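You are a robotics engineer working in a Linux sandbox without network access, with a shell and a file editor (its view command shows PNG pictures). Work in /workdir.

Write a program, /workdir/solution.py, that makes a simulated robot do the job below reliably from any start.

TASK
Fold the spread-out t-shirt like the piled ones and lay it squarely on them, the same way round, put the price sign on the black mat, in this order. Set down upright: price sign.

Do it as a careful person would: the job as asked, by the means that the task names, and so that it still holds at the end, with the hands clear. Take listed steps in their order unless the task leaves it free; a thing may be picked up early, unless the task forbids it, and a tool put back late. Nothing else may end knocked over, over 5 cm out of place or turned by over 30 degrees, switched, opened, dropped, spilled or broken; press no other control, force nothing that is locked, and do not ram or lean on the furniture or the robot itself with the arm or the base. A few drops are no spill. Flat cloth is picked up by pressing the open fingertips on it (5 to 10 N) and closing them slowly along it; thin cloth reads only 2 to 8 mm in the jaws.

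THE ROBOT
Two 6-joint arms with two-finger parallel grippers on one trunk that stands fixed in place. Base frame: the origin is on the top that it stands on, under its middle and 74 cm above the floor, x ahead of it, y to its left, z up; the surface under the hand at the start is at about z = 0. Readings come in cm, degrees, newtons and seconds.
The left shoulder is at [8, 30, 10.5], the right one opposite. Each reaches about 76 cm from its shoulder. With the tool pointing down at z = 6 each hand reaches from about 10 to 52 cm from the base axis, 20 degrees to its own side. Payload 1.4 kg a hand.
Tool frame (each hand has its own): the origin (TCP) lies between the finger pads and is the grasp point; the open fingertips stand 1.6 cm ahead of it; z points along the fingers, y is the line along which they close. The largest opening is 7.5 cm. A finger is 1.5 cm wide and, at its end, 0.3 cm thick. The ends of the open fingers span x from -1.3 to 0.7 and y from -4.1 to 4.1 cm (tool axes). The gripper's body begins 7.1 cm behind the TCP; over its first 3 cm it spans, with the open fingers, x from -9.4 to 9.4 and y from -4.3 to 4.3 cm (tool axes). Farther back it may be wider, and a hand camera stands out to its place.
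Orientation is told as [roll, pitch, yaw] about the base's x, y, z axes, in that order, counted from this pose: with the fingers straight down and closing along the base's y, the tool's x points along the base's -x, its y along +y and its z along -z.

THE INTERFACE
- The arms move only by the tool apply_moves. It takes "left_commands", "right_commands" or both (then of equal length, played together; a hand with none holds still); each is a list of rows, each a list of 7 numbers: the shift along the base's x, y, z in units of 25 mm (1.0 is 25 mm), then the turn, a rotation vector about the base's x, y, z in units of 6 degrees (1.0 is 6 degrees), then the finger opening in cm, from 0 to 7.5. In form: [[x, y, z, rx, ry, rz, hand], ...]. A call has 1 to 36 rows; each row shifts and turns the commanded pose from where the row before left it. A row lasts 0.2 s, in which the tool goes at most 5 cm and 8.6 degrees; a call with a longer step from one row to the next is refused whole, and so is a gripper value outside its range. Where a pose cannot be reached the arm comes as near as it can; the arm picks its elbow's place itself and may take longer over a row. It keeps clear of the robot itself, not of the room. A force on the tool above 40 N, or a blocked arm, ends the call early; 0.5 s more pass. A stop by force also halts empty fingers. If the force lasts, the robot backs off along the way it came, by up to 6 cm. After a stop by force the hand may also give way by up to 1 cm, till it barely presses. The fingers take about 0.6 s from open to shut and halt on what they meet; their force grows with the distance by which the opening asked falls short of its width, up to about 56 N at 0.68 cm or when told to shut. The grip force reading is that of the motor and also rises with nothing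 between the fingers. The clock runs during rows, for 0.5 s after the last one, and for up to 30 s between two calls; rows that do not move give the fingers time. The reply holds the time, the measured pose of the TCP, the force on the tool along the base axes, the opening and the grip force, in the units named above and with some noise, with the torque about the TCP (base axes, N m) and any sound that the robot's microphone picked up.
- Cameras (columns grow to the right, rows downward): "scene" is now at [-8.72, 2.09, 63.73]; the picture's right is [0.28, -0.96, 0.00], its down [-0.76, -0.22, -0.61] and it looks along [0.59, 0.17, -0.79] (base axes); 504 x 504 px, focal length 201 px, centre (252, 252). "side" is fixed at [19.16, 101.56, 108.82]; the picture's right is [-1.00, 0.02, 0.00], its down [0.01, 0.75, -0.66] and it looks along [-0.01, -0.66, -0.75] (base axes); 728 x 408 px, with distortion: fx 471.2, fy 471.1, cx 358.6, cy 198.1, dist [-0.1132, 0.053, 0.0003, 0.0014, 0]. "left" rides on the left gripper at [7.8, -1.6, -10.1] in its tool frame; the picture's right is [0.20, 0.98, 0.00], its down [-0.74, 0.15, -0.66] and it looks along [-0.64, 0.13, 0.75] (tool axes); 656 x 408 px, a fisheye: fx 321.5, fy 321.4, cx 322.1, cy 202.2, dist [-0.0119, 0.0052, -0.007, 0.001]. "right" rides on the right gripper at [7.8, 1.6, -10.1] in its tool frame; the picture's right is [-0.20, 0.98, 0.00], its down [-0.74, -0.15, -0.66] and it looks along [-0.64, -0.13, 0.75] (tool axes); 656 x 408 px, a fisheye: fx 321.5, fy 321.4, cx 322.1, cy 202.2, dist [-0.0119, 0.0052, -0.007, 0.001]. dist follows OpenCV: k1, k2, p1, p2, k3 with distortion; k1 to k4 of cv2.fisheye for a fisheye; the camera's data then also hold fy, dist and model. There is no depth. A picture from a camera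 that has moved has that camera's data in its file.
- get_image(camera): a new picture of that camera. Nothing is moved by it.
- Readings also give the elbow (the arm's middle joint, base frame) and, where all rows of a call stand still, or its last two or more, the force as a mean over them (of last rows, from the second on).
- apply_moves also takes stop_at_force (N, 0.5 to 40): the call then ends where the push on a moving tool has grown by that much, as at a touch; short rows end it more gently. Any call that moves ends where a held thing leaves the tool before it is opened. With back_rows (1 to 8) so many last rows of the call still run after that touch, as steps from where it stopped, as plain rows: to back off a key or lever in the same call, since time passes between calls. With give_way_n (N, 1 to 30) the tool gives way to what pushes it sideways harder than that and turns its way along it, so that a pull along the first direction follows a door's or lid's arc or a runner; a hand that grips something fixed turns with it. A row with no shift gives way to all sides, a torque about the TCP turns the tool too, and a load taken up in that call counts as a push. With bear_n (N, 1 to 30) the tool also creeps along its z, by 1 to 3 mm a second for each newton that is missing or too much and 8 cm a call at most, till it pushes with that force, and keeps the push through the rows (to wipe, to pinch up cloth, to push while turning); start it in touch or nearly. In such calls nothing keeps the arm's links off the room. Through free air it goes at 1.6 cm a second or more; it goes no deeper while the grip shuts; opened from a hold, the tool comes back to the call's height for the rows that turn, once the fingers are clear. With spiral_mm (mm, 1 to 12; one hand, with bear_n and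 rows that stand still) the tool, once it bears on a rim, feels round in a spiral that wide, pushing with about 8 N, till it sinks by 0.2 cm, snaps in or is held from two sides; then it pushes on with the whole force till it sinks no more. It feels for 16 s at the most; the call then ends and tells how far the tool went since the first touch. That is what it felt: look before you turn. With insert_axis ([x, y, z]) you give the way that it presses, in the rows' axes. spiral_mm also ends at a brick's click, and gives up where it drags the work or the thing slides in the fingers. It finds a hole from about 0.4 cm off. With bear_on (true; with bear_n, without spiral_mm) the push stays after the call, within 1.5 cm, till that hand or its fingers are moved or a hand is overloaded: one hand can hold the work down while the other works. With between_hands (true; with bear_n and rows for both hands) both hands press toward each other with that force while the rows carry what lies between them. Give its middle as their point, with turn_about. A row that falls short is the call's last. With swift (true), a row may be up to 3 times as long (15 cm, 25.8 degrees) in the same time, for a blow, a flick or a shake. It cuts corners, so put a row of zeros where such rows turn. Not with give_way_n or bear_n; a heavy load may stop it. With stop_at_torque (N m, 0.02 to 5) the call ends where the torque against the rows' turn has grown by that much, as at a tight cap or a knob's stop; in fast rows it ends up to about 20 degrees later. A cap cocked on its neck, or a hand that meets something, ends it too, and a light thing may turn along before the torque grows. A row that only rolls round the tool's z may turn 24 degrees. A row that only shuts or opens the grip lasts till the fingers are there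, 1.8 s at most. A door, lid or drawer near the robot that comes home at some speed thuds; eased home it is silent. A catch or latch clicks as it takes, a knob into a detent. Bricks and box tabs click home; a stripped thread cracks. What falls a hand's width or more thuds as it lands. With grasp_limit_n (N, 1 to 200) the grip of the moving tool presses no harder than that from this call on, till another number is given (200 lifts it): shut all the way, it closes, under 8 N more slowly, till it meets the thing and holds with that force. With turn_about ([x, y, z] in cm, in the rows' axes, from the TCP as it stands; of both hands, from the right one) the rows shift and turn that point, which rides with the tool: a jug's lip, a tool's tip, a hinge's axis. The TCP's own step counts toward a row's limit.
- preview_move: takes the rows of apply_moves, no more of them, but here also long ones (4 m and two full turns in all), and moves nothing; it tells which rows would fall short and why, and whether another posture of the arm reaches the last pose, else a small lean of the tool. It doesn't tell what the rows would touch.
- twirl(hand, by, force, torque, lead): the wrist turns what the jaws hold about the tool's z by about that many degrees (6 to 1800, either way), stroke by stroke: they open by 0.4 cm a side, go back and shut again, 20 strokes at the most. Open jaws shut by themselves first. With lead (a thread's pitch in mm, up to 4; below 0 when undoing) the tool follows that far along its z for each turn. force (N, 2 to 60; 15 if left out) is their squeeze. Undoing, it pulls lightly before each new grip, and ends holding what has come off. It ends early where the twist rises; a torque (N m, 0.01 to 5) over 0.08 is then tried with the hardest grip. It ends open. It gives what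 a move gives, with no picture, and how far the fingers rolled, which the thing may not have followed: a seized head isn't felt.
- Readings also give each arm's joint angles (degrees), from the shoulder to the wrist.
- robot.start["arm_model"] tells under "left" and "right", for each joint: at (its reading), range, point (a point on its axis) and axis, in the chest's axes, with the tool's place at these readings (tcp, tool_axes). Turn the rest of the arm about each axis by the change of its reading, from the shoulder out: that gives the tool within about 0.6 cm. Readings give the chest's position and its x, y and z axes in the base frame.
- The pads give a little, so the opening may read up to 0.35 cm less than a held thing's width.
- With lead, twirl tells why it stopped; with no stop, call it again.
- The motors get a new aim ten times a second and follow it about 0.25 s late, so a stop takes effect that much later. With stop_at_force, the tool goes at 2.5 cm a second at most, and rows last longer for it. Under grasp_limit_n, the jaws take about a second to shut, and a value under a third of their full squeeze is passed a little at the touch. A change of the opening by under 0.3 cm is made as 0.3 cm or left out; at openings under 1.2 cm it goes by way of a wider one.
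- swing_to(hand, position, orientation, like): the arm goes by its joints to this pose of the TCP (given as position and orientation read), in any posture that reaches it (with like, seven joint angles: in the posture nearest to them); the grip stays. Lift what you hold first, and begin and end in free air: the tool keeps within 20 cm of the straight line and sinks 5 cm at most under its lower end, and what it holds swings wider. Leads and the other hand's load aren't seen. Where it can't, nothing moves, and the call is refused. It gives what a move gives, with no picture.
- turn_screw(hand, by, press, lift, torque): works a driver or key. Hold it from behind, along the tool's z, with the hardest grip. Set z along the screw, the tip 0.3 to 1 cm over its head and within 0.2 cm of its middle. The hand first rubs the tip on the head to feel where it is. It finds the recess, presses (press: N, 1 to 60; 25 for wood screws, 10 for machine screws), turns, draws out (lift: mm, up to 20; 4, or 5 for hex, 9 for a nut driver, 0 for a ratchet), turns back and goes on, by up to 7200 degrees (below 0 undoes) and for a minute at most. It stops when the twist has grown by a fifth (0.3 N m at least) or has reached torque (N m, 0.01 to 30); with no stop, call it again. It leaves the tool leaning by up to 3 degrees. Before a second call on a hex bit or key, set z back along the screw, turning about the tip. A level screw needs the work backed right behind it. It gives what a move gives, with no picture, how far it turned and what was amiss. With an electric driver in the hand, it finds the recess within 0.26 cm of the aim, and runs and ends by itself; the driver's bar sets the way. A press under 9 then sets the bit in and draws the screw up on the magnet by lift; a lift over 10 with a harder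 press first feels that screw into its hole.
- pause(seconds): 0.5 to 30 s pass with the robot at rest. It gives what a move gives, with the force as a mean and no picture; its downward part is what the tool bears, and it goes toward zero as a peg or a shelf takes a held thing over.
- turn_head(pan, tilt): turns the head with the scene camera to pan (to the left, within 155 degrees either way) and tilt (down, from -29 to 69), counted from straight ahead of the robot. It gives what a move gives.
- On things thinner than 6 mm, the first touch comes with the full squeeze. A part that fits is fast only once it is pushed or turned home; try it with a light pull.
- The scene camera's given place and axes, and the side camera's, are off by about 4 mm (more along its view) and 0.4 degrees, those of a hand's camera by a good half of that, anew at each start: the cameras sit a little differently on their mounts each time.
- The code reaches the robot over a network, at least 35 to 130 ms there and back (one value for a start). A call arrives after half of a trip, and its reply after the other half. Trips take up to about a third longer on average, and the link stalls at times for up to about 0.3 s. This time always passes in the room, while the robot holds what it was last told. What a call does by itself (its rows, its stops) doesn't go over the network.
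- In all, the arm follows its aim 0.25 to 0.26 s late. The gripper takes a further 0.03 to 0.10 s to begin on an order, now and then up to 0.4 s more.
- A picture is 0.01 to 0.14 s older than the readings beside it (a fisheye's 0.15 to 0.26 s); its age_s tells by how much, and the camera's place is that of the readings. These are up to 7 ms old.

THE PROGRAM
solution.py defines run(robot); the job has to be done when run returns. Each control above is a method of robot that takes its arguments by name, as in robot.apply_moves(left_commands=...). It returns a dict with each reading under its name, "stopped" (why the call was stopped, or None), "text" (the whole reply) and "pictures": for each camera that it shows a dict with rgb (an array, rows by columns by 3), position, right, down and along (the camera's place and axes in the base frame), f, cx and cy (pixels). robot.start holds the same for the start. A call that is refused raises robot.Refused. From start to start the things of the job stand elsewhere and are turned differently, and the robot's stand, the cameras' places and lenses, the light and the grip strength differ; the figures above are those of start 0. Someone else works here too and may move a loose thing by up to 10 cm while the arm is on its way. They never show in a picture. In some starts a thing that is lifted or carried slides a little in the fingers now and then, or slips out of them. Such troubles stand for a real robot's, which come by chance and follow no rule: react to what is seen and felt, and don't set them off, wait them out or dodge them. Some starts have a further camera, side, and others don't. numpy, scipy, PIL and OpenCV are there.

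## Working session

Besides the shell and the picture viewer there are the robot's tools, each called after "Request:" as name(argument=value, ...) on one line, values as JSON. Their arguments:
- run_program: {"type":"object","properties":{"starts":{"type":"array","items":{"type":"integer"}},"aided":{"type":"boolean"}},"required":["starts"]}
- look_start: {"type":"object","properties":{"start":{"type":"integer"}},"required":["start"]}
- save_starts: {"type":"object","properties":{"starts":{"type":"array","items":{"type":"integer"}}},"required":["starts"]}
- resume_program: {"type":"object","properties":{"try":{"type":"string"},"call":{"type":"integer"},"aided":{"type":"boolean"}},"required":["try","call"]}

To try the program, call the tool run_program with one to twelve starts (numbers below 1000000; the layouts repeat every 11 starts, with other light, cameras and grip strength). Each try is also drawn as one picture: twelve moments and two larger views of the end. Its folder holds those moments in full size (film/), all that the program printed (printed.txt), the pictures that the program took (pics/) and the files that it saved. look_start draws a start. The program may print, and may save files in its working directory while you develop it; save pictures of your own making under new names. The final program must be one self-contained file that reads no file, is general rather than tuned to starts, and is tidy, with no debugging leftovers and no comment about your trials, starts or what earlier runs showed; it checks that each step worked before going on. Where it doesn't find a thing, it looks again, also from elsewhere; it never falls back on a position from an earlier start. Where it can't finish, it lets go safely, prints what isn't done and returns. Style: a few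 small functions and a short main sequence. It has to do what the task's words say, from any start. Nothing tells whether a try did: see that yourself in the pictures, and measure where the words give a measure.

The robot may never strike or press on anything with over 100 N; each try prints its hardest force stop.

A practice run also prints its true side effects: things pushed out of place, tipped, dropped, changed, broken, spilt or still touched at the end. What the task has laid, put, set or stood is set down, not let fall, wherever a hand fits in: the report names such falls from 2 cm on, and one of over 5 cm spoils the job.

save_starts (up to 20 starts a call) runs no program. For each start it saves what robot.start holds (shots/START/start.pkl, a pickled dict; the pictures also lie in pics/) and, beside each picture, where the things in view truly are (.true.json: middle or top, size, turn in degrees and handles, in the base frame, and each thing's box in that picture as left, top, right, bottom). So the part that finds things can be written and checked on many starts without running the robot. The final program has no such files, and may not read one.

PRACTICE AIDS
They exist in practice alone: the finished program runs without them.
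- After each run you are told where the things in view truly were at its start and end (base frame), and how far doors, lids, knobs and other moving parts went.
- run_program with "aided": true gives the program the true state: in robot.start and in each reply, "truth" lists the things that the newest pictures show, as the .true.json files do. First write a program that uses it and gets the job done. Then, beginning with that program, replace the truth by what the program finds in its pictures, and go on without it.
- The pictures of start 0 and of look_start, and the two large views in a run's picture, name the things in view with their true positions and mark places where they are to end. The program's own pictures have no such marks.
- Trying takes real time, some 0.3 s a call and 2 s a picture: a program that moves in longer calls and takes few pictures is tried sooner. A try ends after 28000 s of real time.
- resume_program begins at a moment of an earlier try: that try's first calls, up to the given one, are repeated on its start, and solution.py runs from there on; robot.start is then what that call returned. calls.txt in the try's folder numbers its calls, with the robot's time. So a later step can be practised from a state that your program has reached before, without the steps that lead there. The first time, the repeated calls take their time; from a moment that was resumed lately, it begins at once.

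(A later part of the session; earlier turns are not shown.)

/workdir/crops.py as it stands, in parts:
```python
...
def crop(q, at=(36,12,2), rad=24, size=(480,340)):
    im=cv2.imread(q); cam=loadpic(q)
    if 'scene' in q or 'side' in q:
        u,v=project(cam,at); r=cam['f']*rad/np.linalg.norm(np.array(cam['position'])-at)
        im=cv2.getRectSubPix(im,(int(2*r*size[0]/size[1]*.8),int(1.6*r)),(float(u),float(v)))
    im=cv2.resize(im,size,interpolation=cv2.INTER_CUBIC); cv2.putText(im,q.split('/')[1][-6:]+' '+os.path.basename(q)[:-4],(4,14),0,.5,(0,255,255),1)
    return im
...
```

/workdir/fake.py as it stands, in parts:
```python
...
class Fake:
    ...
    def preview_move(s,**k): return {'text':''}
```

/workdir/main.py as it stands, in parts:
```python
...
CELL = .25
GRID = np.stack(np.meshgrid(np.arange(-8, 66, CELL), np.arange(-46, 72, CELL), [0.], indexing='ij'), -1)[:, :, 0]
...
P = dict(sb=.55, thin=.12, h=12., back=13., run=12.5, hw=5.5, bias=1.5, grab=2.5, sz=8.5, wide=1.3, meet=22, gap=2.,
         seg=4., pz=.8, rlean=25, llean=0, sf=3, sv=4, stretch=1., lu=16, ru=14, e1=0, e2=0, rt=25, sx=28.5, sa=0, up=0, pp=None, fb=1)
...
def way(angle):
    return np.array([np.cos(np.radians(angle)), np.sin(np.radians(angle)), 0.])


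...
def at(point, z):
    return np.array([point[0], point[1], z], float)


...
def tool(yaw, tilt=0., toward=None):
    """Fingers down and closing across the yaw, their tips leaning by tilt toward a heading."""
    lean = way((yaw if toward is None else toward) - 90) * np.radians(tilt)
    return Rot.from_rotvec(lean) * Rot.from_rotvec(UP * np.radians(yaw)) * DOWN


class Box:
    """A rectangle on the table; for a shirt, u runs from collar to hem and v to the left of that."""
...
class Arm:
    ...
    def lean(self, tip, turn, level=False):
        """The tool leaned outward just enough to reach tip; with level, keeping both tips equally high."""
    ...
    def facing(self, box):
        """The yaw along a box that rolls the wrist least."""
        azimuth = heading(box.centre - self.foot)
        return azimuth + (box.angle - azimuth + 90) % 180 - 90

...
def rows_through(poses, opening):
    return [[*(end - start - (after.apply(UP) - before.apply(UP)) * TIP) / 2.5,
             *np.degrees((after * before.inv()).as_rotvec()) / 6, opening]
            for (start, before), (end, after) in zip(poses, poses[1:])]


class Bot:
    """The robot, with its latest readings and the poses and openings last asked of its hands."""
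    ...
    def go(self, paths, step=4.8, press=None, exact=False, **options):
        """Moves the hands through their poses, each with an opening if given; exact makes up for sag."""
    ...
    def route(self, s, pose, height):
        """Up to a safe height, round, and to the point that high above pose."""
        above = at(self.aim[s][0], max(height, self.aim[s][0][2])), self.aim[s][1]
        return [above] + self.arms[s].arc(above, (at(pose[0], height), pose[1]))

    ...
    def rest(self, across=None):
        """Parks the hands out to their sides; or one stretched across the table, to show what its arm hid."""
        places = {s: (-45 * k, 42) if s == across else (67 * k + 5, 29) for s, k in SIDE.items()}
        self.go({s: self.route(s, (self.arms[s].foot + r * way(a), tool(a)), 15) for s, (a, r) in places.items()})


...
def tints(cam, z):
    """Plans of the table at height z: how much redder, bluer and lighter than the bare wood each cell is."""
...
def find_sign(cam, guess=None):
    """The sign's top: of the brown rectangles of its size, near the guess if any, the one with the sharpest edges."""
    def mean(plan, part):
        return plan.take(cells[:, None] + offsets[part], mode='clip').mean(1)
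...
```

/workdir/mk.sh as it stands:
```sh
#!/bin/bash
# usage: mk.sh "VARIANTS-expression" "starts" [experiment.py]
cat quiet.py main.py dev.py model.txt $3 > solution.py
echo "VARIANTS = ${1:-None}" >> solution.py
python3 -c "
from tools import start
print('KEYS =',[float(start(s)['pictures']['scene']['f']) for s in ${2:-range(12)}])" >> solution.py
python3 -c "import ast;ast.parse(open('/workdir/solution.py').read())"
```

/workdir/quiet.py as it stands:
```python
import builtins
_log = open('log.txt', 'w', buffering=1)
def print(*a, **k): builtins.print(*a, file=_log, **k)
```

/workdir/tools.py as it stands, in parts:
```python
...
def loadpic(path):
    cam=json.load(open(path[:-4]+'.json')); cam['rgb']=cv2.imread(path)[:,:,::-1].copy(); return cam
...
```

```bash
cd /workdir && for s in 0 12 2 14 4 16 17 18 19 9 21 6; do echo "== $s"; grep -E "GRIP|  sign|T price|STOP|Stopped|take_sign.*g[0-3]|touch" runs/029_start$s/log.txt | cut -c1-130 | uniq; done
```

```text
== 0
    T price  [16.4, -16.8, 3.0] 103.0 0
  sign <[ 16.8 -16.8] a=102.0 0.0x0.0> 0.92
  GRIP left [ 16.8 -16.8   2.5] 20
  sign <[ 17.  -17.2] a=102.0 0.0x0.0> 0.87
#41 57s take_sign<move_sign<experiment |l [ 16.9 -16.7   2.8] k-0 t19 F[ 0 -7  0] g3.13
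#44 68s touch<carry_sign<move_sign |l [10.2 55.8  2.8] k0 t20 F[0 1 2] g3.13
    T price  [9.6, 55.2, 3.0] -101.0 0
  sign <[ 9.8 55.2] a=78.0 0.0x0.0> 0.80
    T price  [9.6, 55.2, 3.0] -101.0 0
  sign <[ 9.8 55.2] a=78.0 0.0x0.0> 0.80
  GRIP left [ 9.8 55.2  2.5] 0
  sign <[10.2 55.8] a=78.0 0.0x0.0> 0.90
#65 99s take_sign<move_sign<experiment |l [ 9.9 55.4  3.2] k0 t1 F[-1 -3  3] g3.13
#68 105s touch<carry_sign<move_sign |l [21.5 47.2  3.3] k-0 t0 F[1 3 4] g3.13
    T price  [21.0, 47.1, 3.2] -90.0 0
  sign None 0.60
    T price  [21.0, 47.1, 3.2] -90.0 0
  sign None 0.60
    T price  [21.0, 47.1, 3.2] -90.0 0
  sign None 0.60
    T price  [21.0, 47.1, 3.2] -90.0 0
  sign None 0.60
Stopped: the upright sign is not to be seen
== 12
    T price  [5.8, -14.6, 3.0] 131.0 0
  sign <[  4.8 -14.8] a=132.0 0.0x0.0> 0.73
    T price  [5.8, -14.6, 3.0] 131.0 0
  sign <[  4.8 -14.8] a=132.0 0.0x0.0> 0.69
  GRIP left [  4.8 -14.8   2.5] 35
  sign <[  5.  -15.8] a=129.0 0.0x0.0> 0.63
#51 68s take_sign<move_sign<experiment |l [  4.6 -15.2   2.5] k-1 t35 F[ 0 -1  5] g3.15
#54 77s touch<carry_sign<move_sign |l [20.1 45.2  2.2] k-0 t34 F[ 0 -1  3] g3.15
    T price  [20.8, 44.0, 3.2] -91.0 0
  sign <[19.8 42.5] a=90.0 0.0x0.0> 0.90
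  GRIP left [19.8 42.5  2.5] 0
  sign <[20.2 44.5] a=90.0 0.0x0.0> 0.97
#67 102s take_sign<move_sign<experiment |l [20.2 42.7  2.6] k-0 t1 F[-1  1  3] g3.15
#70 107s touch<carry_sign<move_sign |l [20.1 45.2  2.8] k-0 t1 F[1 0 2] g3.15
    T price  [20.7, 46.4, 3.2] -90.0 0
  sign <[19.5 45. ] a=90.0 0.0x0.0> 0.69
== 2
    T price  [10.7, -14.0, 3.0] -60.0 0
  sign <[ 10.2 -14.2] a=120.0 0.0x0.0> 0.70
  GRIP left [ 10.2 -14.2   2.5] 20
  sign <[ 10.2 -15. ] a=117.0 0.0x0.0> 0.79
#42 58s take_sign<move_sign<experiment |l [ 10.2 -14.6   4.2] k-1 t20 F[ 1 -2  4] g3.14
#45 69s touch<carry_sign<move_sign |l [10.2 56.3  4.2] k-0 t20 F[0 0 5] g3.14
    T price  [10.2, 56.1, 3.0] 81.0 0
  sign <[10.2 54.8] a=81.0 0.0x0.0> 0.64
    T price  [10.2, 56.1, 3.0] 81.0 0
Stopped: the black mat is not to be seen
== 14
    T price  [2.1, -13.1, 3.0] -128.0 0
  sign <[  2.  -12.5] a=51.0 0.0x0.0> 0.77
    T price  [2.1, -13.1, 3.0] -128.0 0
  sign <[  2.  -12.5] a=51.0 0.0x0.0> 0.76
  GRIP left [  2.  -12.5   2.5] 20
  sign <[  2.5 -10.8] a=54.0 0.0x0.0> 0.54
#50 67s take_sign<move_sign<experiment |l [  1.6 -12.3   2.3] k1 t20 F[0 0 2] g3.15
#54 78s touch<carry_sign<move_sign |l [20.6 46.8  2.2] k0 t21 F[ 1 -1  1] g3.15
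    T price  [20.3, 46.9, 3.2] 92.0 0
  sign <[20.2 46.5] a=90.0 0.0x0.0> 0.78
== 4
    T price  [7.7, -9.5, 3.0] -133.0 0
  sign <[ 7.8 -9.5] a=48.0 0.0x0.0> 0.80
  GRIP left [ 7.8 -9.5  2.5] 0
  sign <[ 7.2 -9.5] a=48.0 0.0x0.0> 0.68
#41 60s take_sign<move_sign<experiment |l [ 7.6 -9.7  2.9] k1 t1 F[ 0 -3  4] g3.16
#45 71s touch<carry_sign<move_sign |l [ 9.9 56.4  2.8] k0 t1 F[ 0 -1  2] g3.16
    T price  [9.3, 55.6, 3.0] 82.0 0
  sign <[ 9.  54.8] a=81.0 0.0x0.0> 0.70
    T price  [9.3, 55.6, 3.0] 82.0 0
  sign <[ 9.  54.8] a=81.0 0.0x0.0> 0.71
  GRIP left [ 9.  54.8  2.5] 0
  sign <[10.2 56.2] a=81.0 0.0x0.0> 0.91
#66 103s take_sign<move_sign<experiment |l [ 9.7 54.7  2.6] k0 t1 F[0 2 5] g3.16
#69 109s touch<carry_sign<move_sign |l [21.1 46.4  2.9] k-0 t1 F[-1  0  2] g3.16
    T price  [20.7, 47.6, 3.2] 89.0 0
  sign <[20.5 47.2] a=90.0 0.0x0.0> 0.81
== 16
    T price  [1.6, -12.9, 3.0] -110.0 0
  sign <[  1.5 -13.2] a=69.0 0.0x0.0> 0.73
    T price  [1.6, -12.9, 3.0] -110.0 0
  sign <[  1.5 -13.2] a=69.0 0.0x0.0> 0.73
  GRIP left [  1.5 -13.2   2.5] 20
  sign <[  1.  -15.2] a=72.0 0.0x0.0> 0.59
#50 68s take_sign<move_sign<experiment |l [  1.5 -13.8   2.6] k0 t21 F[-1 -2  4] g3.14
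#53 78s touch<carry_sign<move_sign |l [20.6 46.2  2.9] k0 t20 F[1 0 1] g3.14
    T price  [21.6, 46.8, 3.2] 89.0 0
  sign <[21.2 46. ] a=90.0 0.0x0.0> 0.81
== 17
    T price  [1.7, -17.4, 3.0] -119.0 0
  sign <[  1. -17.] a=60.0 0.0x0.0> 0.71
    T price  [1.7, -17.4, 3.0] -119.0 0
  sign <[  1. -17.] a=63.0 0.0x0.0> 0.75
  GRIP right [  0.8 -15.4   2.5] 0
  sign <[  0.8 -18. ] a=63.0 0.0x0.0> 0.83
#102 72s take_sign<move_sign<experiment |r [  0.9 -15.3   2.8] k1 t1 F[-2  0  4] g3.15
#105 80s touch<carry_sign<move_sign |r [26.1  2.2  2.7] k-1 t1 F[-1  1  3] g3.15
    T price  [28.5, 0.0, 3.3] -67.0 0
  sign <[27.  0.] a=117.0 0.0x0.0> 0.78
  GRIP left [27.   0.   2.5] 0
  sign <[27.  -0.2] a=114.0 0.0x0.0> 0.79
#118 108s take_sign<move_sign<experiment |l [27.1 -0.2  2.7] k-0 t1 F[ 0 -2  4] g3.15
#121 116s touch<carry_sign<move_sign |l [19.9 46.9  2.8] k0 t1 F[-1  0  1] g3.15
    T price  [20.4, 46.1, 3.2] 90.0 0
  sign <[19.2 45.2] a=90.0 0.0x0.0> 0.89
== 18
    T price  [2.7, -16.4, 3.0] 53.0 0
  sign <[  2.5 -17. ] a=54.0 0.0x0.0> 0.77
    T price  [2.7, -16.4, 3.0] 53.0 0
  sign <[  2.5 -17. ] a=54.0 0.0x0.0> 0.78
Stopped: the sign stands where no hand fits
== 19
    T price  [10.0, -11.1, 3.0] 103.0 0
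  sign <[ 10.  -11.2] a=102.0 0.0x0.0> 0.81
  GRIP left [ 10.  -11.2   2.5] 0
  sign <[ 10.5 -11.8] a=102.0 0.0x0.0> 0.67
#41 56s take_sign<move_sign<experiment |l [ 10.4 -11.6   2.5] k-0 t1 F[0 1 3] g3.15
#45 67s touch<carry_sign<move_sign |l [10.  56.5  2.8] k0 t1 F[0 1 2] g3.15
    T price  [10.4, 55.6, 3.0] -100.0 0
  sign <[10.2 55. ] a=81.0 0.0x0.0> 0.79
    T price  [10.4, 55.6, 3.0] -100.0 0
  sign <[10.  54.8] a=81.0 0.0x0.0> 0.79
  GRIP left [10.  54.8  2.5] 0
  sign None 0.30
    T price  [6.5, 59.2, 3.0] -99.0 0
  sign <[ 6.2 58.5] a=81.0 0.0x0.0> 0.81
  GRIP left [ 6.2 58.5  2.5] 0
  sign <[ 5.8 60. ] a=81.0 0.0x0.0> 0.77
#77 115s take_sign<move_sign<experiment |l [ 5.7 58.8  2.7] k0 t1 F[0 0 3] g3.15
#80 121s touch<carry_sign<move_sign |l [21.  46.5  2.9] k-1 t1 F[0 1 2] g3.15
    T price  [21.4, 47.0, 3.2] -90.0 0
  sign <[21.2 46.5] a=90.0 0.0x0.0> 0.76
== 9
    T price  [4.0, -15.4, 3.0] -16.0 0
  sign <[  3.5 -14.8] a=165.0 0.0x0.0> 0.78
    T price  [4.0, -15.4, 3.0] -16.0 0
  sign <[  3.5 -14.8] a=165.0 0.0x0.0> 0.78
  GRIP right [  3.5 -14.8   2.5] -20
  sign <[  3.2 -16. ] a=165.0 0.0x0.0> 0.77
#55 67s take_sign<move_sign<experiment |r [  2.9 -14.8   3.4] k-2 t18 F[5 0 9] g3.15
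#56 69s carry_sign<move_sign<experiment |r [  5.7 -15.5   4.1] k-0 t20 F[-2 -1 -2] g3.15 STOP None time_s: 68.7 left_position: [14
#58 71s touch<carry_sign<move_sign |r [  5.7 -15.3   3.4] k-1 t19 F[-2  0  8] g3.15
#59 73s move_sign<experiment |r [  5.9 -15.7   3.9] k-0 t20 F[-2 -1 -4] g7.50 STOP None time_s: 72.6 left_position: [14.47, 56.81,
#60 74s rest<look<look |l [14.8 57.5 14.8] k0 t1 F[1 0 0] g7.50 |r [  5.8 -15.5   4.2] k-0 t20 F[0 0 1] g7.50 STOP stopped in row 
    T price  [6.7, -15.0, 3.0] -23.0 0
  sign None 0.60
#64 77s rest<look<look |l [14.8 57.5 14.8] k0 t1 F[0 1 0] g7.50 |r [  5.8 -15.5   4.2] k-0 t20 F[-1  0  1] g7.50 STOP None time_s:
    T price  [6.7, -15.0, 3.0] -23.0 0
  sign None 0.60
#68 82s rest<look<look |l [14.8 57.5 14.8] k0 t1 F[-1  0  0] g7.50 |r [  5.8 -15.5   4.2] k-0 t20 F[-1  0  0] g7.50 STOP None time
    T price  [6.7, -15.0, 3.0] -23.0 0
  sign None 0.60
#72 86s rest<look<look |l [14.8 57.5 14.8] k0 t1 F[0 0 0] g7.50 |r [  5.8 -15.5   4.2] k-0 t20 F[-1  0  0] g7.50 STOP None time_s:
    T price  [6.7, -15.0, 3.0] -23.0 0
  sign None 0.60
Stopped: the upright sign is not to be seen
== 21
    T price  [0.3, -15.2, 3.0] 38.0 0
  sign <[  0. -15.] a=36.0 0.0x0.0> 0.79
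    T price  [0.3, -15.2, 3.0] 38.0 0
  sign <[  0. -15.] a=36.0 0.0x0.0> 0.79
  GRIP left [  0.  -15.    2.5] 20
  sign <[ -1.2 -15.8] a=45.0 0.0x0.0> 0.38
#50 67s take_sign<move_sign<experiment |l [ -0.2 -14.9   3.4] k-0 t19 F[ 0 -5  2] g3.15
#54 79s touch<carry_sign<move_sign |l [20.9 47.1  3. ] k0 t20 F[1 0 8] g3.12
    T price  [20.2, 46.3, 3.2] -89.0 0
  sign <[20.2 46.5] a=90.0 0.0x0.0> 0.89
== 6
    T price  [1.7, -17.4, 3.0] -119.0 0
  sign <[  1.8 -17. ] a=60.0 0.0x0.0> 0.80
    T price  [1.7, -17.4, 3.0] -119.0 0
  sign <[  1.8 -17. ] a=60.0 0.0x0.0> 0.79
  GRIP right [  1.6 -15.4   4. ] 0
  sign <[  2.  -17.5] a=60.0 0.0x0.0> 0.86
#108 70s take_sign<move_sign<experiment |r [  2.1 -15.6   4.1] k1 t1 F[-1 -1  3] g3.14
#109 75s carry_sign<move_sign<experiment |r [23.8 -0.1  6.6] k-1 t1 F[0 0 0] g0.00 STOP stopped in row 18 (right hand): the held t
    T price  [24.0, -5.5, 1.9] -90.0 90
  sign None 0.60
    T price  [24.0, -5.5, 1.9] -90.0 90
  sign <[ 5.8 28. ] a=0.0 0.0x0.0> 0.60
Stopped: the sign stands where no hand fits
```

```bash
cd /workdir && grep -E "CAL|take_sign|carry_sign|move_sign" runs/029_start2/log.txt | cut -c1-150 | head -14; grep -E "CAL|take_sign|carry_sign|move_sign|#60" runs/029_start9/log.txt | cut -c1-330; grep -E "CAL|take_sign|carry_sign|move_sign" runs/029_start6/log.txt | cut -c1-400|tail -7; ls runs/029_start0/pics | grep scene.png; python3 - <<'EOF'
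from PIL import Image
import glob
W=Image.new('RGB',(1500,1000))
fs=sorted(glob.glob('runs/029_start0/pics/*_scene.png'))[-4:]
for i,f in enumerate(fs[:3]): W.paste(Image.open(f).convert('RGB').crop((90,150,250,310)).resize((500,500),Image.LANCZOS),(500*i,0))
fs=sorted(glob.glob('runs/029_start2/film/*.png'))
print(fs)
for i,f in enumerate(fs[7:10]): W.paste(Image.open(f).convert('RGB').resize((500,500)),(500*i,500))
W.save('tmp/z.png')
EOF
```

```text
  CAL left [ 3.5 -1.8 -0.2  0.6 -1.3] [-0.1 -0.8  0.5] 0.8919518377693283
  CAL right [-0.2 -0.4 -0.7  0.   0.3] [-0.5 -1.2  0.5] 0.9776785714285714
#34 46s rest<move_sign<experiment |l [15.2 58.1 14.6] k0 t2 F[1 5 1] g7.49 |r [ 19.7 -55.8  14.7] k-0 t1 F[ 2 -3  2] g7.49
#37 51s take_sign<move_sign<experiment |l [  9.9 -14.7  14.2] k-1 t21 F[-1  7 -4] g7.49
#38 53s take_sign<move_sign<experiment |l [ 10.3 -13.6   6.8] k1 t18 F[ 1 -9  2] g7.49
#41 56s take_sign<move_sign<experiment |l [ 10.2 -14.5   4.2] k-1 t20 F[ 0 -1  2] g7.49
#42 58s take_sign<move_sign<experiment |l [ 10.2 -14.6   4.2] k-1 t20 F[ 1 -2  4] g3.14
#43 66s carry_sign<move_sign<experiment |l [10.1 55.5  4.4] k-0 t19 F[ 1 -5 -2] g3.14
#44 67s carry_sign<move_sign<experiment |l [10.2 56.3  4.2] k-0 t20 F[ 0 -2  7] g3.14
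#45 69s touch<carry_sign<move_sign |l [10.2 56.3  4.2] k-0 t20 F[0 0 5] g3.14
#46 71s move_sign<experiment |l [10.3 56.8 13.9] k-0 t21 F[ 2 -1 -3] g7.49
  CAL left [ 0.8  0.5  0.3  0.5 -0.8] [-0.1  0.8  0.3] 0.9117153407183619
  CAL right [-0.3  0.8 -0.  -0.2  1.2] [-0.  -0.5  0.1] 0.9788001804239964
#42 53s rest<move_sign<experiment |l [14.9 57.4 14.7] k0 t1 F[-1  0 -1] g7.50 |r [ 19.6 -55.7  14.9] k-0 t2 F[ 1  0 -1] g7.50
#50 60s take_sign<move_sign<experiment |r [  3.2 -14.8  14. ] k-13 t19 F[0 0 2] g7.50
#51 61s take_sign<move_sign<experiment |r [  4.  -14.6   8.3] k-1 t21 F[-1  0  2] g7.50
#54 66s take_sign<move_sign<experiment |r [  3.1 -14.9   3.5] k-2 t18 F[4 0 9] g7.50
#55 67s take_sign<move_sign<experiment |r [  2.9 -14.8   3.4] k-2 t18 F[5 0 9] g3.15
#56 69s carry_sign<move_sign<experiment |r [  5.7 -15.5   4.1] k-0 t20 F[-2 -1 -2] g3.15 STOP None time_s: 68.7 left_position: [14.47, 56.8, 16.3] left_orientation: [0.8, -1.6, 74.0] left_wrist_force: [-0.1, -0.2, -0.9] left_wrist_torque: [0.05, 0.07, 0.03] left_opening: 7.5 left_grasp_force: 0.1 l
#57 70s carry_sign<move_sign<experiment |r [  5.7 -15.4   3.6] k-1 t19 F[-1 -1  1] g3.15
#58 71s touch<carry_sign<move_sign |r [  5.7 -15.3   3.4] k-1 t19 F[-2  0  8] g3.15
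#59 73s move_sign<experiment |r [  5.9 -15.7   3.9] k-0 t20 F[-2 -1 -4] g7.50 STOP None time_s: 72.6 left_position: [14.47, 56.81, 16.31] left_orientation: [0.8, -1.7, 74.0] left_wrist_force: [-0.1, -1.1, 0.6] left_wrist_torque: [0.03, 0.08, 0.05] left_opening: 7.5 left_grasp_force: 0.0 
#60 74s rest<look<look |l [14.8 57.5 14.8] k0 t1 F[1 0 0] g7.50 |r [  5.8 -15.5   4.2] k-0 t20 F[0 0 1] g7.50 STOP stopped in row 2 (right hand): the arm was blocked (arm near the robot's body); the commanded pose is now the measured one time_s: 73.5 left_position: [14.45, 56.82, 16.3] left_orientation: [0.8, -1.7, 74.0] left_wr
#103 64s take_sign<move_sign<experiment |r [  1.6 -15.2  14.4] k1 t1 F[-1  0  3] g7.50
#104 65s take_sign<move_sign<experiment |r [  1.5 -16.1   7.9] k-1 t1 F[1 3 2] g7.50
#107 68s take_sign<move_sign<experiment |r [  2.1 -15.6   4.1] k1 t1 F[-1  0  2] g7.50
#108 70s take_sign<move_sign<experiment |r [  2.1 -15.6   4.1] k1 t1 F[-1 -1  3] g3.14
#109 75s carry_sign<move_sign<experiment |r [23.8 -0.1  6.6] k-1 t1 F[0 0 0] g0.00 STOP stopped in row 18 (right hand): the held thing left the tool; the commanded pose is now the measured one time_s: 74.8 left_position: [14.58, 57.58, 16.53] left_orientation: [-1.7, -2.3, 76.0] left_wrist_force: [-0.2, -0.6, -0.3] left_wrist_torque: [0.0, 0.01, -0.03] left_opening: 7.5 left_grasp_force: 0.
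#110 77s move_sign<experiment |r [24.   0.  13.4] k-1 t2 F[ 0 -2 -2] g7.48
#119 95s rest<move_sign<experiment |l [14.9 57.6 14.7] k1 t1 F[0 1 0] g7.50 |r [ 19.4 -55.8  15.2] k-0 t1 F[-2  3 -3] g7.48
000_scene.png
004_scene.png
038_scene.png
060_scene.png
064_scene.png
068_scene.png
088_scene.png
092_scene.png
097_scene.png
102_scene.png
['runs/029_start2/film/00_0s.png', 'runs/029_start2/film/01_5s.png', 'runs/029_start2/film/02_17s.png', 'runs/029_start2/film/03_28s.png', 'runs/029_start2/film/04_40s.png', 'runs/029_start2/film/05_51s.png', 'runs/029_start2/film/06_66s.png', 'runs/029_start2/film/07_78s.png', 'runs/029_start2/film/08_83s.png', 'runs/029_start2/film/09_93s.png', 'runs/029_start2/film/10_99s.png', 'runs/029_start2/film/11_101s.png']
```

View /workdir/tmp/z.png

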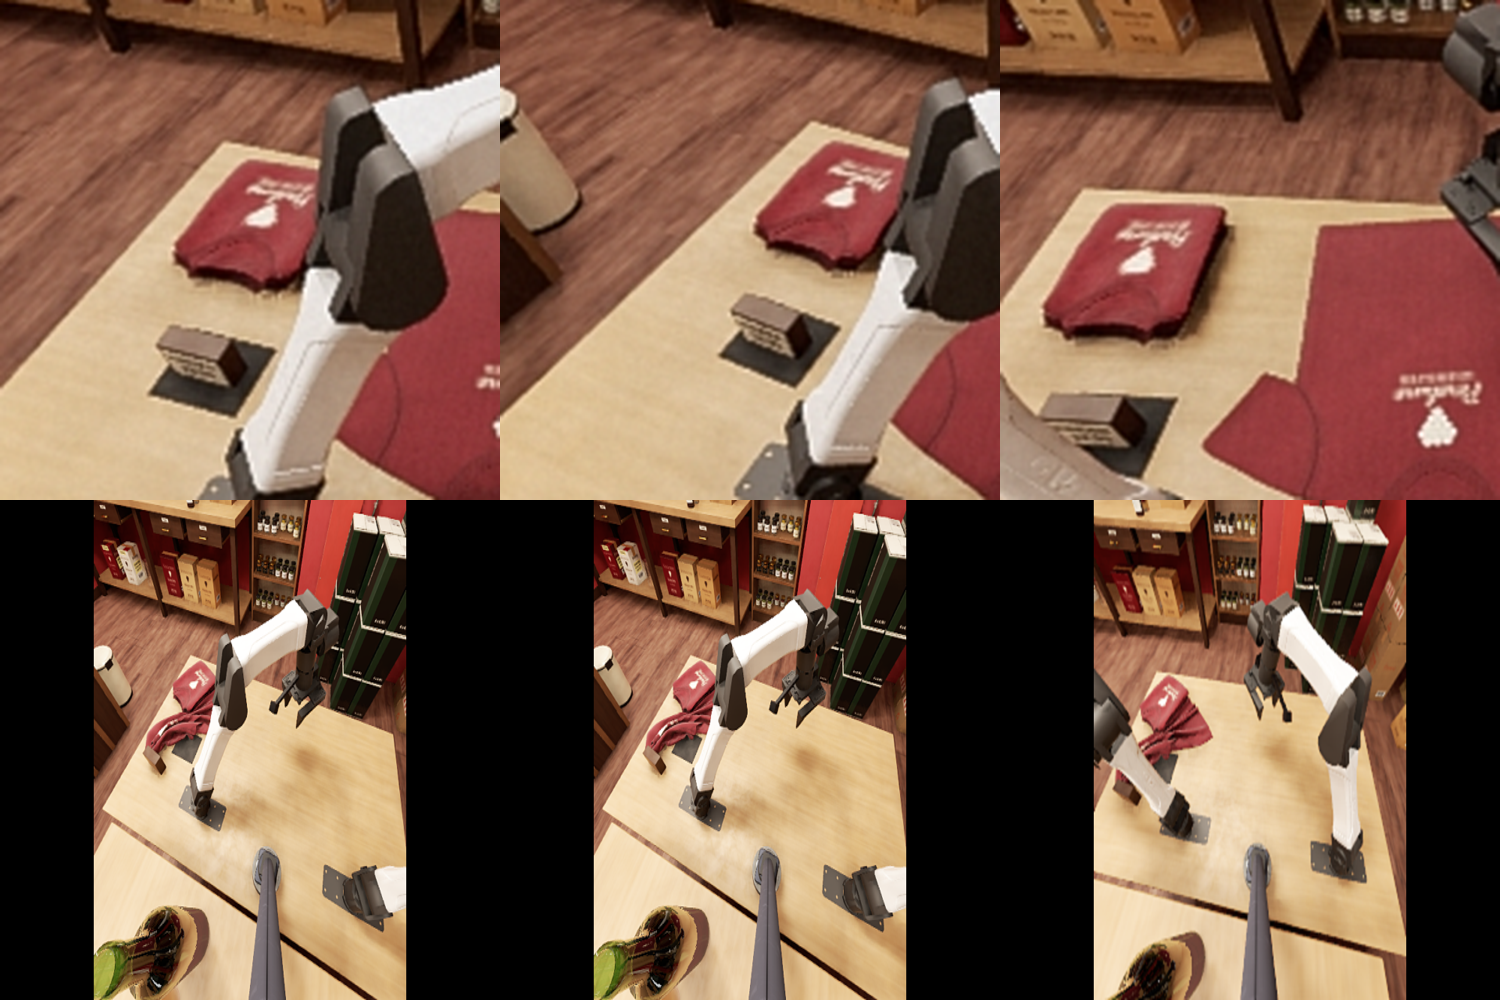

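```bash
cd /workdir && cat > x4.py <<'EOF'

def experiment(robot):
    import re
    bot = Bot(robot)
    bot.rest()
    s = 'left'
    arm = bot.arms[s]
    def text(tip, turn, gap=7.5):
        path = [bot.aim[s]] + bot.route(s, (tip, turn), 14) + [(tip, turn)]
        t = robot.preview_move(left_commands=np.array(rows_through([(p, arm.lean(p, r)) for p, r in path], 7.5)).tolist())['text']
        if 'fall short' not in t: return 'ok'
        return re.sub(r'left hand would fall short: |the arm would | degrees|; no clear.*|; anoth.*', '', t)[:70]
    for az, r in ((-62, 29), (-62, 44), (-90, 44), (-20, 44), (-120, 40)):
        bot.go({'right': bot.route('right', (bot.arms['right'].foot + r * way(az), tool(az)), 15)})
        print('RIGHT', az, r)
        for c, a in (((1.7, -17.4), 61), ((2.7, -16.4), 53), ((4, -15.4), -16), ((-3.5, -24), 61)):
            sign = Box(c, a); yaw = arm.facing(sign)
            for tilt in 0, 20, 35, 50:
                tip, turn = at(c, 2), tool(yaw, tilt)
                print('  ', c, tilt, 'lean %.0f' % np.degrees((arm.lean(tip, turn) * turn.inv()).magnitude()), text(tip, turn))
EOF
./mk.sh "" "range(12)" x4.py
```

```text
(no output)
```

Request:
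run_program(starts=[0], aided=true)

```text
start 0: the program ran to its end; ended at 23 s after 86 calls; force stops 0; side effects: none; picture: runs/030_start0/film.png
truly, at the start (base frame, cm): red t-shirt middle [34.5, 12.1, 0.2], its own corners (two of the hem, then the upper outer ends) [[59.9, -0.9, 0.2], [54.9, 32.0, 0.2], [19.4, 35.4, 0.3], [26.9, -14.5, 0.3]], the middle of its top edge [14.4, 9.1, 0.2], 100% lying open; price sign middle [16.4, -16.8, 3.0], turned 103.0 degrees; black mat top [21.0, 47.0, 0.2], turned 90.0 degrees; folded red t-shirt middle [44.2, 52.2, 3.1], turned 91.0 degrees; folded red t-shirt middle [43.1, 52.9, 1.0], turned 89.0 degrees
truly, at the end (base frame, cm): red t-shirt middle [34.5, 12.1, 0.2], its own corners (two of the hem, then the upper outer ends) [[59.9, -0.9, 0.2], [54.9, 32.0, 0.2], [19.4, 35.4, 0.3], [26.9, -14.5, 0.3]], the middle of its top edge [14.4, 9.1, 0.2], 100% lying open; price sign middle [16.4, -16.8, 3.0], turned 103.0 degrees; black mat top [21.0, 47.0, 0.2], turned 90.0 degrees; folded red t-shirt middle [44.2, 52.2, 3.1], turned 91.0 degrees; folded red t-shirt middle [43.1, 52.9, 1.0], turned 89.0 degrees
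```

```bash
cd /workdir && tail -n +2 runs/030_start0/log.txt | cut -c1-120
```

```text
#1 3s rest<experiment |l [15.  58.  14.7] k0 t3 F[1 7 3] g7.51 |r [ 19.9 -55.8  14.7] k0 t2 F[ 2 -6  4] g7.51
#2 4s experiment |r [ 19.8 -55.8  14.7] k0 t2 F[ 3 -6  3] g7.51
RIGHT -62 29
   (1.7, -17.4) 0 lean 5 row 5 (row 5: meet the robot's body; short by 3.7 cm and 4.0
   (1.7, -17.4) 20 lean 0 row 5 (row 5: meet the robot's body; short by 4.1 cm and 0.0
   (1.7, -17.4) 35 lean 0 row 5 (row 5: meet the robot's body; short by 4.2 cm and 0.0
   (1.7, -17.4) 50 lean 0 row 5 (row 5: meet the robot's body; short by 4.5 cm and 0.0
   (2.7, -16.4) 0 lean 2 row 5 (row 5: meet the robot's body; short by 3.7 cm and 4.0
   (2.7, -16.4) 20 lean 0 row 5 (row 5: meet the robot's body; short by 4.0 cm and 0.0
   (2.7, -16.4) 35 lean 0 row 5 (row 5: meet the robot's body; short by 4.0 cm and 0.0
   (2.7, -16.4) 50 lean 0 row 5 (row 5: meet the robot's body; short by 4.1 cm and 0.0
   (4, -15.4) 0 lean 0 row 5 (row 5: meet the robot's body; short by 3.6 cm and 3.0
   (4, -15.4) 20 lean 0 row 5 (row 5: meet the robot's body; short by 3.3 cm and 2.0
   (4, -15.4) 35 lean 0 row 5 (row 5: meet the robot's body; short by 3.1 cm and 1.0
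   (4, -15.4) 50 lean 0 row 5 (row 5: meet the robot's body; short by 7.5 cm and 2.0
   (-3.5, -24) 0 lean 21 row 5 (row 5: meet the robot's body; short by 3.1 cm and 3.0
   (-3.5, -24) 20 lean 2 row 5 (row 5: meet the robot's body; short by 2.2 cm and 2.0
   (-3.5, -24) 35 lean 0 row 5 (row 5: meet the robot's body; short by 1.5 cm and 0.0
   (-3.5, -24) 50 lean 0 row 5 (row 5: meet the robot's body; short by 2.4 cm and 0.0
#19 8s experiment |r [ 26.8 -68.6  15.4] k0 t16 F[-4  9 -5] g7.51
RIGHT -62 44
   (1.7, -17.4) 0 lean 5 row 5 (row 5: meet the robot's body; short by 3.7 cm and 4.0
   (1.7, -17.4) 20 lean 0 row 5 (row 5: meet the robot's body; short by 4.1 cm and 0.0
   (1.7, -17.4) 35 lean 0 row 5 (row 5: meet the robot's body; short by 4.2 cm and 0.0
   (1.7, -17.4) 50 lean 0 row 5 (row 5: meet the robot's body; short by 4.5 cm and 0.0
   (2.7, -16.4) 0 lean 2 row 5 (row 5: meet the robot's body; short by 3.7 cm and 4.0
   (2.7, -16.4) 20 lean 0 row 5 (row 5: meet the robot's body; short by 4.0 cm and 0.0
   (2.7, -16.4) 35 lean 0 row 5 (row 5: meet the robot's body; short by 4.0 cm and 0.0
   (2.7, -16.4) 50 lean 0 row 5 (row 5: meet the robot's body; short by 4.1 cm and 0.0
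   (4, -15.4) 0 lean 0 row 5 (row 5: meet the robot's body; short by 3.6 cm and 3.0
   (4, -15.4) 20 lean 0 row 5 (row 5: meet the robot's body; short by 3.3 cm and 2.0
   (4, -15.4) 35 lean 0 row 5 (row 5: meet the robot's body; short by 3.1 cm and 1.0
   (4, -15.4) 50 lean 0 row 5 (row 5: meet the robot's body; short by 7.5 cm and 2.0
   (-3.5, -24) 0 lean 21 row 5 (row 5: meet the robot's body; short by 3.1 cm and 3.0
   (-3.5, -24) 20 lean 2 row 5 (row 5: meet the robot's body; short by 2.2 cm and 2.0
   (-3.5, -24) 35 lean 0 row 5 (row 5: meet the robot's body; short by 1.5 cm and 0.0
   (-3.5, -24) 50 lean 0 row 5 (row 5: meet the robot's body; short by 2.4 cm and 0.0
#36 11s experiment |r [  6.  -73.9  14.9] k0 t15 F[-1  3 -2] g7.51
RIGHT -90 44
   (1.7, -17.4) 0 lean 5 row 5 (row 5: meet the robot's body; short by 3.7 cm and 4.0
   (1.7, -17.4) 20 lean 0 row 5 (row 5: meet the robot's body; short by 4.1 cm and 0.0
   (1.7, -17.4) 35 lean 0 row 5 (row 5: meet the robot's body; short by 4.2 cm and 0.0
   (1.7, -17.4) 50 lean 0 row 5 (row 5: meet the robot's body; short by 4.5 cm and 0.0
   (2.7, -16.4) 0 lean 2 row 5 (row 5: meet the robot's body; short by 3.7 cm and 4.0
   (2.7, -16.4) 20 lean 0 row 5 (row 5: meet the robot's body; short by 4.0 cm and 0.0
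   (2.7, -16.4) 35 lean 0 row 5 (row 5: meet the robot's body; short by 4.0 cm and 0.0
   (2.7, -16.4) 50 lean 0 row 5 (row 5: meet the robot's body; short by 4.1 cm and 0.0
   (4, -15.4) 0 lean 0 row 5 (row 5: meet the robot's body; short by 3.6 cm and 3.0
   (4, -15.4) 20 lean 0 row 5 (row 5: meet the robot's body; short by 3.3 cm and 2.0
   (4, -15.4) 35 lean 0 row 5 (row 5: meet the robot's body; short by 3.1 cm and 1.0
   (4, -15.4) 50 lean 0 row 5 (row 5: meet the robot's body; short by 7.5 cm and 2.0
   (-3.5, -24) 0 lean 21 row 5 (row 5: meet the robot's body; short by 3.1 cm and 3.0
   (-3.5, -24) 20 lean 2 row 5 (row 5: meet the robot's body; short by 2.2 cm and 2.0
   (-3.5, -24) 35 lean 0 row 5 (row 5: meet the robot's body; short by 1.5 cm and 0.0
   (-3.5, -24) 50 lean 0 row 5 (row 5: meet the robot's body; short by 2.4 cm and 0.0
#53 16s experiment |r [ 47.3 -44.8  15.6] k0 t16 F[-10   3  -6] g7.51
RIGHT -20 44
   (1.7, -17.4) 0 lean 5 row 5 (row 5: meet the robot's body; short by 3.7 cm and 4.0
   (1.7, -17.4) 20 lean 0 row 5 (row 5: meet the robot's body; short by 4.1 cm and 0.0
   (1.7, -17.4) 35 lean 0 row 5 (row 5: meet the robot's body; short by 4.2 cm and 0.0
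   (1.7, -17.4) 50 lean 0 row 5 (row 5: meet the robot's body; short by 4.5 cm and 0.0
   (2.7, -16.4) 0 lean 2 row 5 (row 5: meet the robot's body; short by 3.7 cm and 4.0
   (2.7, -16.4) 20 lean 0 row 5 (row 5: meet the robot's body; short by 4.0 cm and 0.0
   (2.7, -16.4) 35 lean 0 row 5 (row 5: meet the robot's body; short by 4.0 cm and 0.0
   (2.7, -16.4) 50 lean 0 row 5 (row 5: meet the robot's body; short by 4.1 cm and 0.0
   (4, -15.4) 0 lean 0 row 5 (row 5: meet the robot's body; short by 3.6 cm and 3.0
   (4, -15.4) 20 lean 0 row 5 (row 5: meet the robot's body; short by 3.3 cm and 2.0
   (4, -15.4) 35 lean 0 row 5 (row 5: meet the robot's body; short by 3.1 cm and 1.0
   (4, -15.4) 50 lean 0 row 5 (row 5: meet the robot's body; short by 7.5 cm and 2.0
   (-3.5, -24) 0 lean 21 row 5 (row 5: meet the robot's body; short by 3.1 cm and 3.0
   (-3.5, -24) 20 lean 2 row 5 (row 5: meet the robot's body; short by 2.2 cm and 2.0
   (-3.5, -24) 35 lean 0 row 5 (row 5: meet the robot's body; short by 1.5 cm and 0.0
   (-3.5, -24) 50 lean 0 row 5 (row 5: meet the robot's body; short by 2.4 cm and 0.0
#70 22s experiment |r [-13.8 -64.1  14.4] k0 t9 F[-1  1 -2] g7.51
RIGHT -120 40
   (1.7, -17.4) 0 lean 5 row 5 (row 5: meet the robot's body; short by 3.7 cm and 4.0
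   (1.7, -17.4) 20 lean 0 row 5 (row 5: meet the robot's body; short by 4.1 cm and 0.0
   (1.7, -17.4) 35 lean 0 row 5 (row 5: meet the robot's body; short by 4.2 cm and 0.0
   (1.7, -17.4) 50 lean 0 row 5 (row 5: meet the robot's body; short by 4.5 cm and 0.0
   (2.7, -16.4) 0 lean 2 row 5 (row 5: meet the robot's body; short by 3.7 cm and 4.0
   (2.7, -16.4) 20 lean 0 row 5 (row 5: meet the robot's body; short by 4.0 cm and 0.0
   (2.7, -16.4) 35 lean 0 row 5 (row 5: meet the robot's body; short by 4.0 cm and 0.0
   (2.7, -16.4) 50 lean 0 row 5 (row 5: meet the robot's body; short by 4.1 cm and 0.0
   (4, -15.4) 0 lean 0 row 5 (row 5: meet the robot's body; short by 3.6 cm and 3.0
   (4, -15.4) 20 lean 0 row 5 (row 5: meet the robot's body; short by 3.3 cm and 2.0
   (4, -15.4) 35 lean 0 row 5 (row 5: meet the robot's body; short by 3.1 cm and 1.0
   (4, -15.4) 50 lean 0 row 5 (row 5: meet the robot's body; short by 7.5 cm and 2.0
   (-3.5, -24) 0 lean 21 row 5 (row 5: meet the robot's body; short by 3.1 cm and 3.0
   (-3.5, -24) 20 lean 2 row 5 (row 5: meet the robot's body; short by 2.9 cm and 3.0
   (-3.5, -24) 35 lean 0 row 5 (row 5: meet the robot's body; short by 2.0 cm and 0.0
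   (-3.5, -24) 50 lean 0 row 5 (row 5: meet the robot's body; short by 2.4 cm and 0.0
```

```bash
cd /workdir && cat > x4.py <<'EOF'

def experiment(robot):
    bot = Bot(robot)
    bot.rest()
    s = 'left'
    arm = bot.arms[s]
    def ok(tip, turn, gap):
        path = [bot.aim[s]] + bot.route(s, (tip, turn), 14) + [(tip, turn)]
        return 'body' not in robot.preview_move(left_commands=np.array(rows_through([(p, arm.lean(p, r)) for p, r in path], gap)).tolist())['text']
    def edge(f, good, bad, turn, gap):
        for _ in range(5):
            mid = (good + bad) / 2
            if ok(f(mid), turn, gap): good = mid
            else: bad = mid
        return round(good, 1)
    for gap in 7.5, 5:
        bot.go({s: [(*bot.aim[s], gap)] * 4})
        for z in 2, 3, 4, 5:
            print('gap', gap, 'z', z,
                  'plate y: close y', edge(lambda y: np.array([6, y, z]), -11, -19, tool(-179), gap),
                  'close x', edge(lambda y: np.array([6, y, z]), -11, -21, tool(-90, 20), gap),
                  'diag', edge(lambda y: np.array([3, y, z]), -13, -21, tool(-127, 20), gap),
                  '| mast y: close y', edge(lambda y: np.array([0, y, z]), -14, -6, tool(-179), gap),
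                  'close x', edge(lambda y: np.array([1, y, z]), -14, -6, tool(-90), gap))
EOF
./mk.sh "" "range(12)" x4.py
```

```text
(no output)
```

Request:
run_program(starts=[0], aided=true)

```text
start 0: the program ran to its end; ended at 23 s after 203 calls; force stops 0; side effects: none; picture: runs/031_start0/film.png
truly, at the start (base frame, cm): red t-shirt middle [34.5, 12.1, 0.2], its own corners (two of the hem, then the upper outer ends) [[59.9, -0.9, 0.2], [54.9, 32.0, 0.2], [19.4, 35.4, 0.3], [26.9, -14.5, 0.3]], the middle of its top edge [14.4, 9.1, 0.2], 100% lying open; price sign middle [16.4, -16.8, 3.0], turned 103.0 degrees; black mat top [21.0, 47.0, 0.2], turned 90.0 degrees; folded red t-shirt middle [44.2, 52.2, 3.1], turned 91.0 degrees; folded red t-shirt middle [43.1, 52.9, 1.0], turned 89.0 degrees
truly, at the end (base frame, cm): red t-shirt middle [34.5, 12.1, 0.2], its own corners (two of the hem, then the upper outer ends) [[59.9, -0.9, 0.2], [54.9, 32.0, 0.2], [19.4, 35.4, 0.3], [26.9, -14.5, 0.3]], the middle of its top edge [14.4, 9.1, 0.2], 100% lying open; price sign middle [16.4, -16.8, 3.0], turned 103.0 degrees; black mat top [21.0, 47.0, 0.2], turned 90.0 degrees; folded red t-shirt middle [44.2, 52.2, 3.1], turned 91.0 degrees; folded red t-shirt middle [43.1, 52.9, 1.0], turned 89.0 degrees
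```

```bash
cd /workdir && tail -n +2 runs/031_start0/log.txt | cut -c1-120
```

```text
#1 3s rest<experiment |l [15.  58.  14.7] k0 t3 F[1 7 3] g7.51 |r [ 19.9 -55.8  14.7] k0 t2 F[ 2 -6  4] g7.51
#2 4s experiment |l [15.  57.9 14.6] k0 t2 F[2 7 3] g7.51
gap 7.5 z 2 plate y: close y -13.5 close x -18.8 diag -14.2 | mast y: close y -10.0 close x -12.2
gap 7.5 z 3 plate y: close y -14.0 close x -19.1 diag -14.8 | mast y: close y -9.8 close x -12.2
gap 7.5 z 4 plate y: close y -14.0 close x -19.4 diag -15.2 | mast y: close y -9.8 close x -12.0
gap 7.5 z 5 plate y: close y -14.2 close x -19.8 diag -15.5 | mast y: close y -9.5 close x -11.8
#103 15s experiment |l [14.9 57.9 14.7] k0 t2 F[2 4 2] g4.99
gap 5 z 2 plate y: close y -14.8 close x -17.6 diag -15.2 | mast y: close y -8.8 close x -12.2
gap 5 z 3 plate y: close y -15.2 close x -17.9 diag -15.8 | mast y: close y -8.5 close x -12.2
gap 5 z 4 plate y: close y -15.2 close x -18.2 diag -16.0 | mast y: close y -8.5 close x -12.0
gap 5 z 5 plate y: close y -15.5 close x -18.5 diag -16.2 | mast y: close y -8.0 close x -11.8
```

```bash
cd /workdir && cat tmp/ds.py; cat tmp/sg10.py; python3 - <<'EOF'
import sys; sys.path.insert(0,'.')
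from main import *
from tools import *
np.set_printoptions(precision=2,suppress=True,linewidth=200)
for n in ('088','092','097'):
    cam=loadpic(f'runs/029_start0/pics/{n}_scene.png') if True else None
    pl=tints(cam,6.)
    c=np.round((np.array([21.4,47.2])-GRID[0,0,:2])/CELL).astype(int)
    print(n); print(pl[:,c[0]-12:c[0]+13:2,c[1]-8:c[1]+8].mean(2))
    print(find_sign(cam,Box((21,47),0)),P['score'])
EOF
```

```text
import sys,glob,re,json; sys.path.insert(0,'/workdir')
from tools import *
def dataset(runs):
    """(dir, path, camera, sign xy yaw tilt, who)"""
    out=[]
    for d in sorted(sum([glob.glob(f'/workdir/runs/{r}_start*') for r in runs],[])):
        ps=[p for p in sorted(glob.glob(d+'/pics/*.png')) if not p.split('/')[-1].startswith('000')]
        k=-1;T=None;items=[]
        for l in open(d+'/log.txt'):
            m=re.match(r'#\d+ pic (\w+)',l)
            if m: k+=1; items.append([ps[k],m[1],T if m[1]!='scene' else None,False])
            m=re.match(r'    T price\s+\[(.*)\] (\S+) (\S+)',l)
            if m: T=(np.array(eval(m[1])),float(m[2]),float(m[3])); items[-1][2]=T
            if l.startswith('  sign'): items[-1][3]=True
        out+=items
    return out
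import sys; sys.path.insert(0,'/workdir/tmp')
from ds import *
from main import *
import main
np.set_printoptions(precision=2,suppress=True,linewidth=200)
seen=set()
for p,c,T,used in dataset(['025']):
    if not used or T is None or T[2]: continue
    cam=loadpic(p); key=(p.split('/')[3],c,tuple(T[0]))
    if c=='scene' and T[0][1]<30 and key in seen or c!='scene' and key in seen: continue
    seen.add(key)
    B=Box(T[0],T[1]); b=find_sign(cam,None if c=='scene' else B)
    ok=b and apart(b.centre,B.centre)<(1.5 if c=='scene' else 6)
    pl=tints(cam,6); m=(abs((GRID-(b if ok else B).centre)@B.u)<3)&(abs((GRID-(b if ok else B).centre)@B.v)<.8)
    print(p[14:],T[0][:2],'OK ' if ok else ('FALSE' if b else 'none'),'%.2f'%P['score'],np.nanpercentile(pl[:,m],[10,90],axis=1).T.ravel())
088
[[ 0.01  0.04  0.02  0.09  0.04  0.04  0.03  0.03  0.02  0.03 -0.04 -0.04 -0.04]
 [ 0.05 -0.    0.07  0.04  0.12  0.12  0.12  0.12  0.1   0.04  0.08  0.07  0.07]
 [-0.24 -0.47 -0.29 -0.59 -0.26 -0.26 -0.26 -0.25 -0.26 -0.32  0.11  0.13  0.13]]
<main.Box object at 0x7f3128410e90> 0.5974242454531136
092
[[ 0.01  0.05  0.02  0.08  0.02  0.03  0.02  0.02  0.02  0.03 -0.03 -0.04 -0.04]
 [ 0.03 -0.02  0.06  0.04  0.12  0.11  0.11  0.11  0.1   0.05  0.08  0.07  0.07]
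 [-0.27 -0.51 -0.32 -0.57 -0.24 -0.27 -0.25 -0.24 -0.26 -0.28  0.1   0.13  0.13]]
<main.Box object at 0x7f3128ecb550> 0.5925979892754385
097
[[ 0.05  0.08  0.05  0.11  0.04  0.04  0.04  0.03  0.03  0.04 -0.02 -0.02 -0.02]
 [ 0.05 -0.03  0.04  0.03  0.12  0.12  0.12  0.12  0.1   0.03  0.07  0.06  0.06]
 [-0.33 -0.57 -0.38 -0.68 -0.32 -0.33 -0.3  -0.29 -0.3  -0.36  0.05  0.07  0.07]]
<main.Box object at 0x7f31429ea820> 0.552392510037885
```

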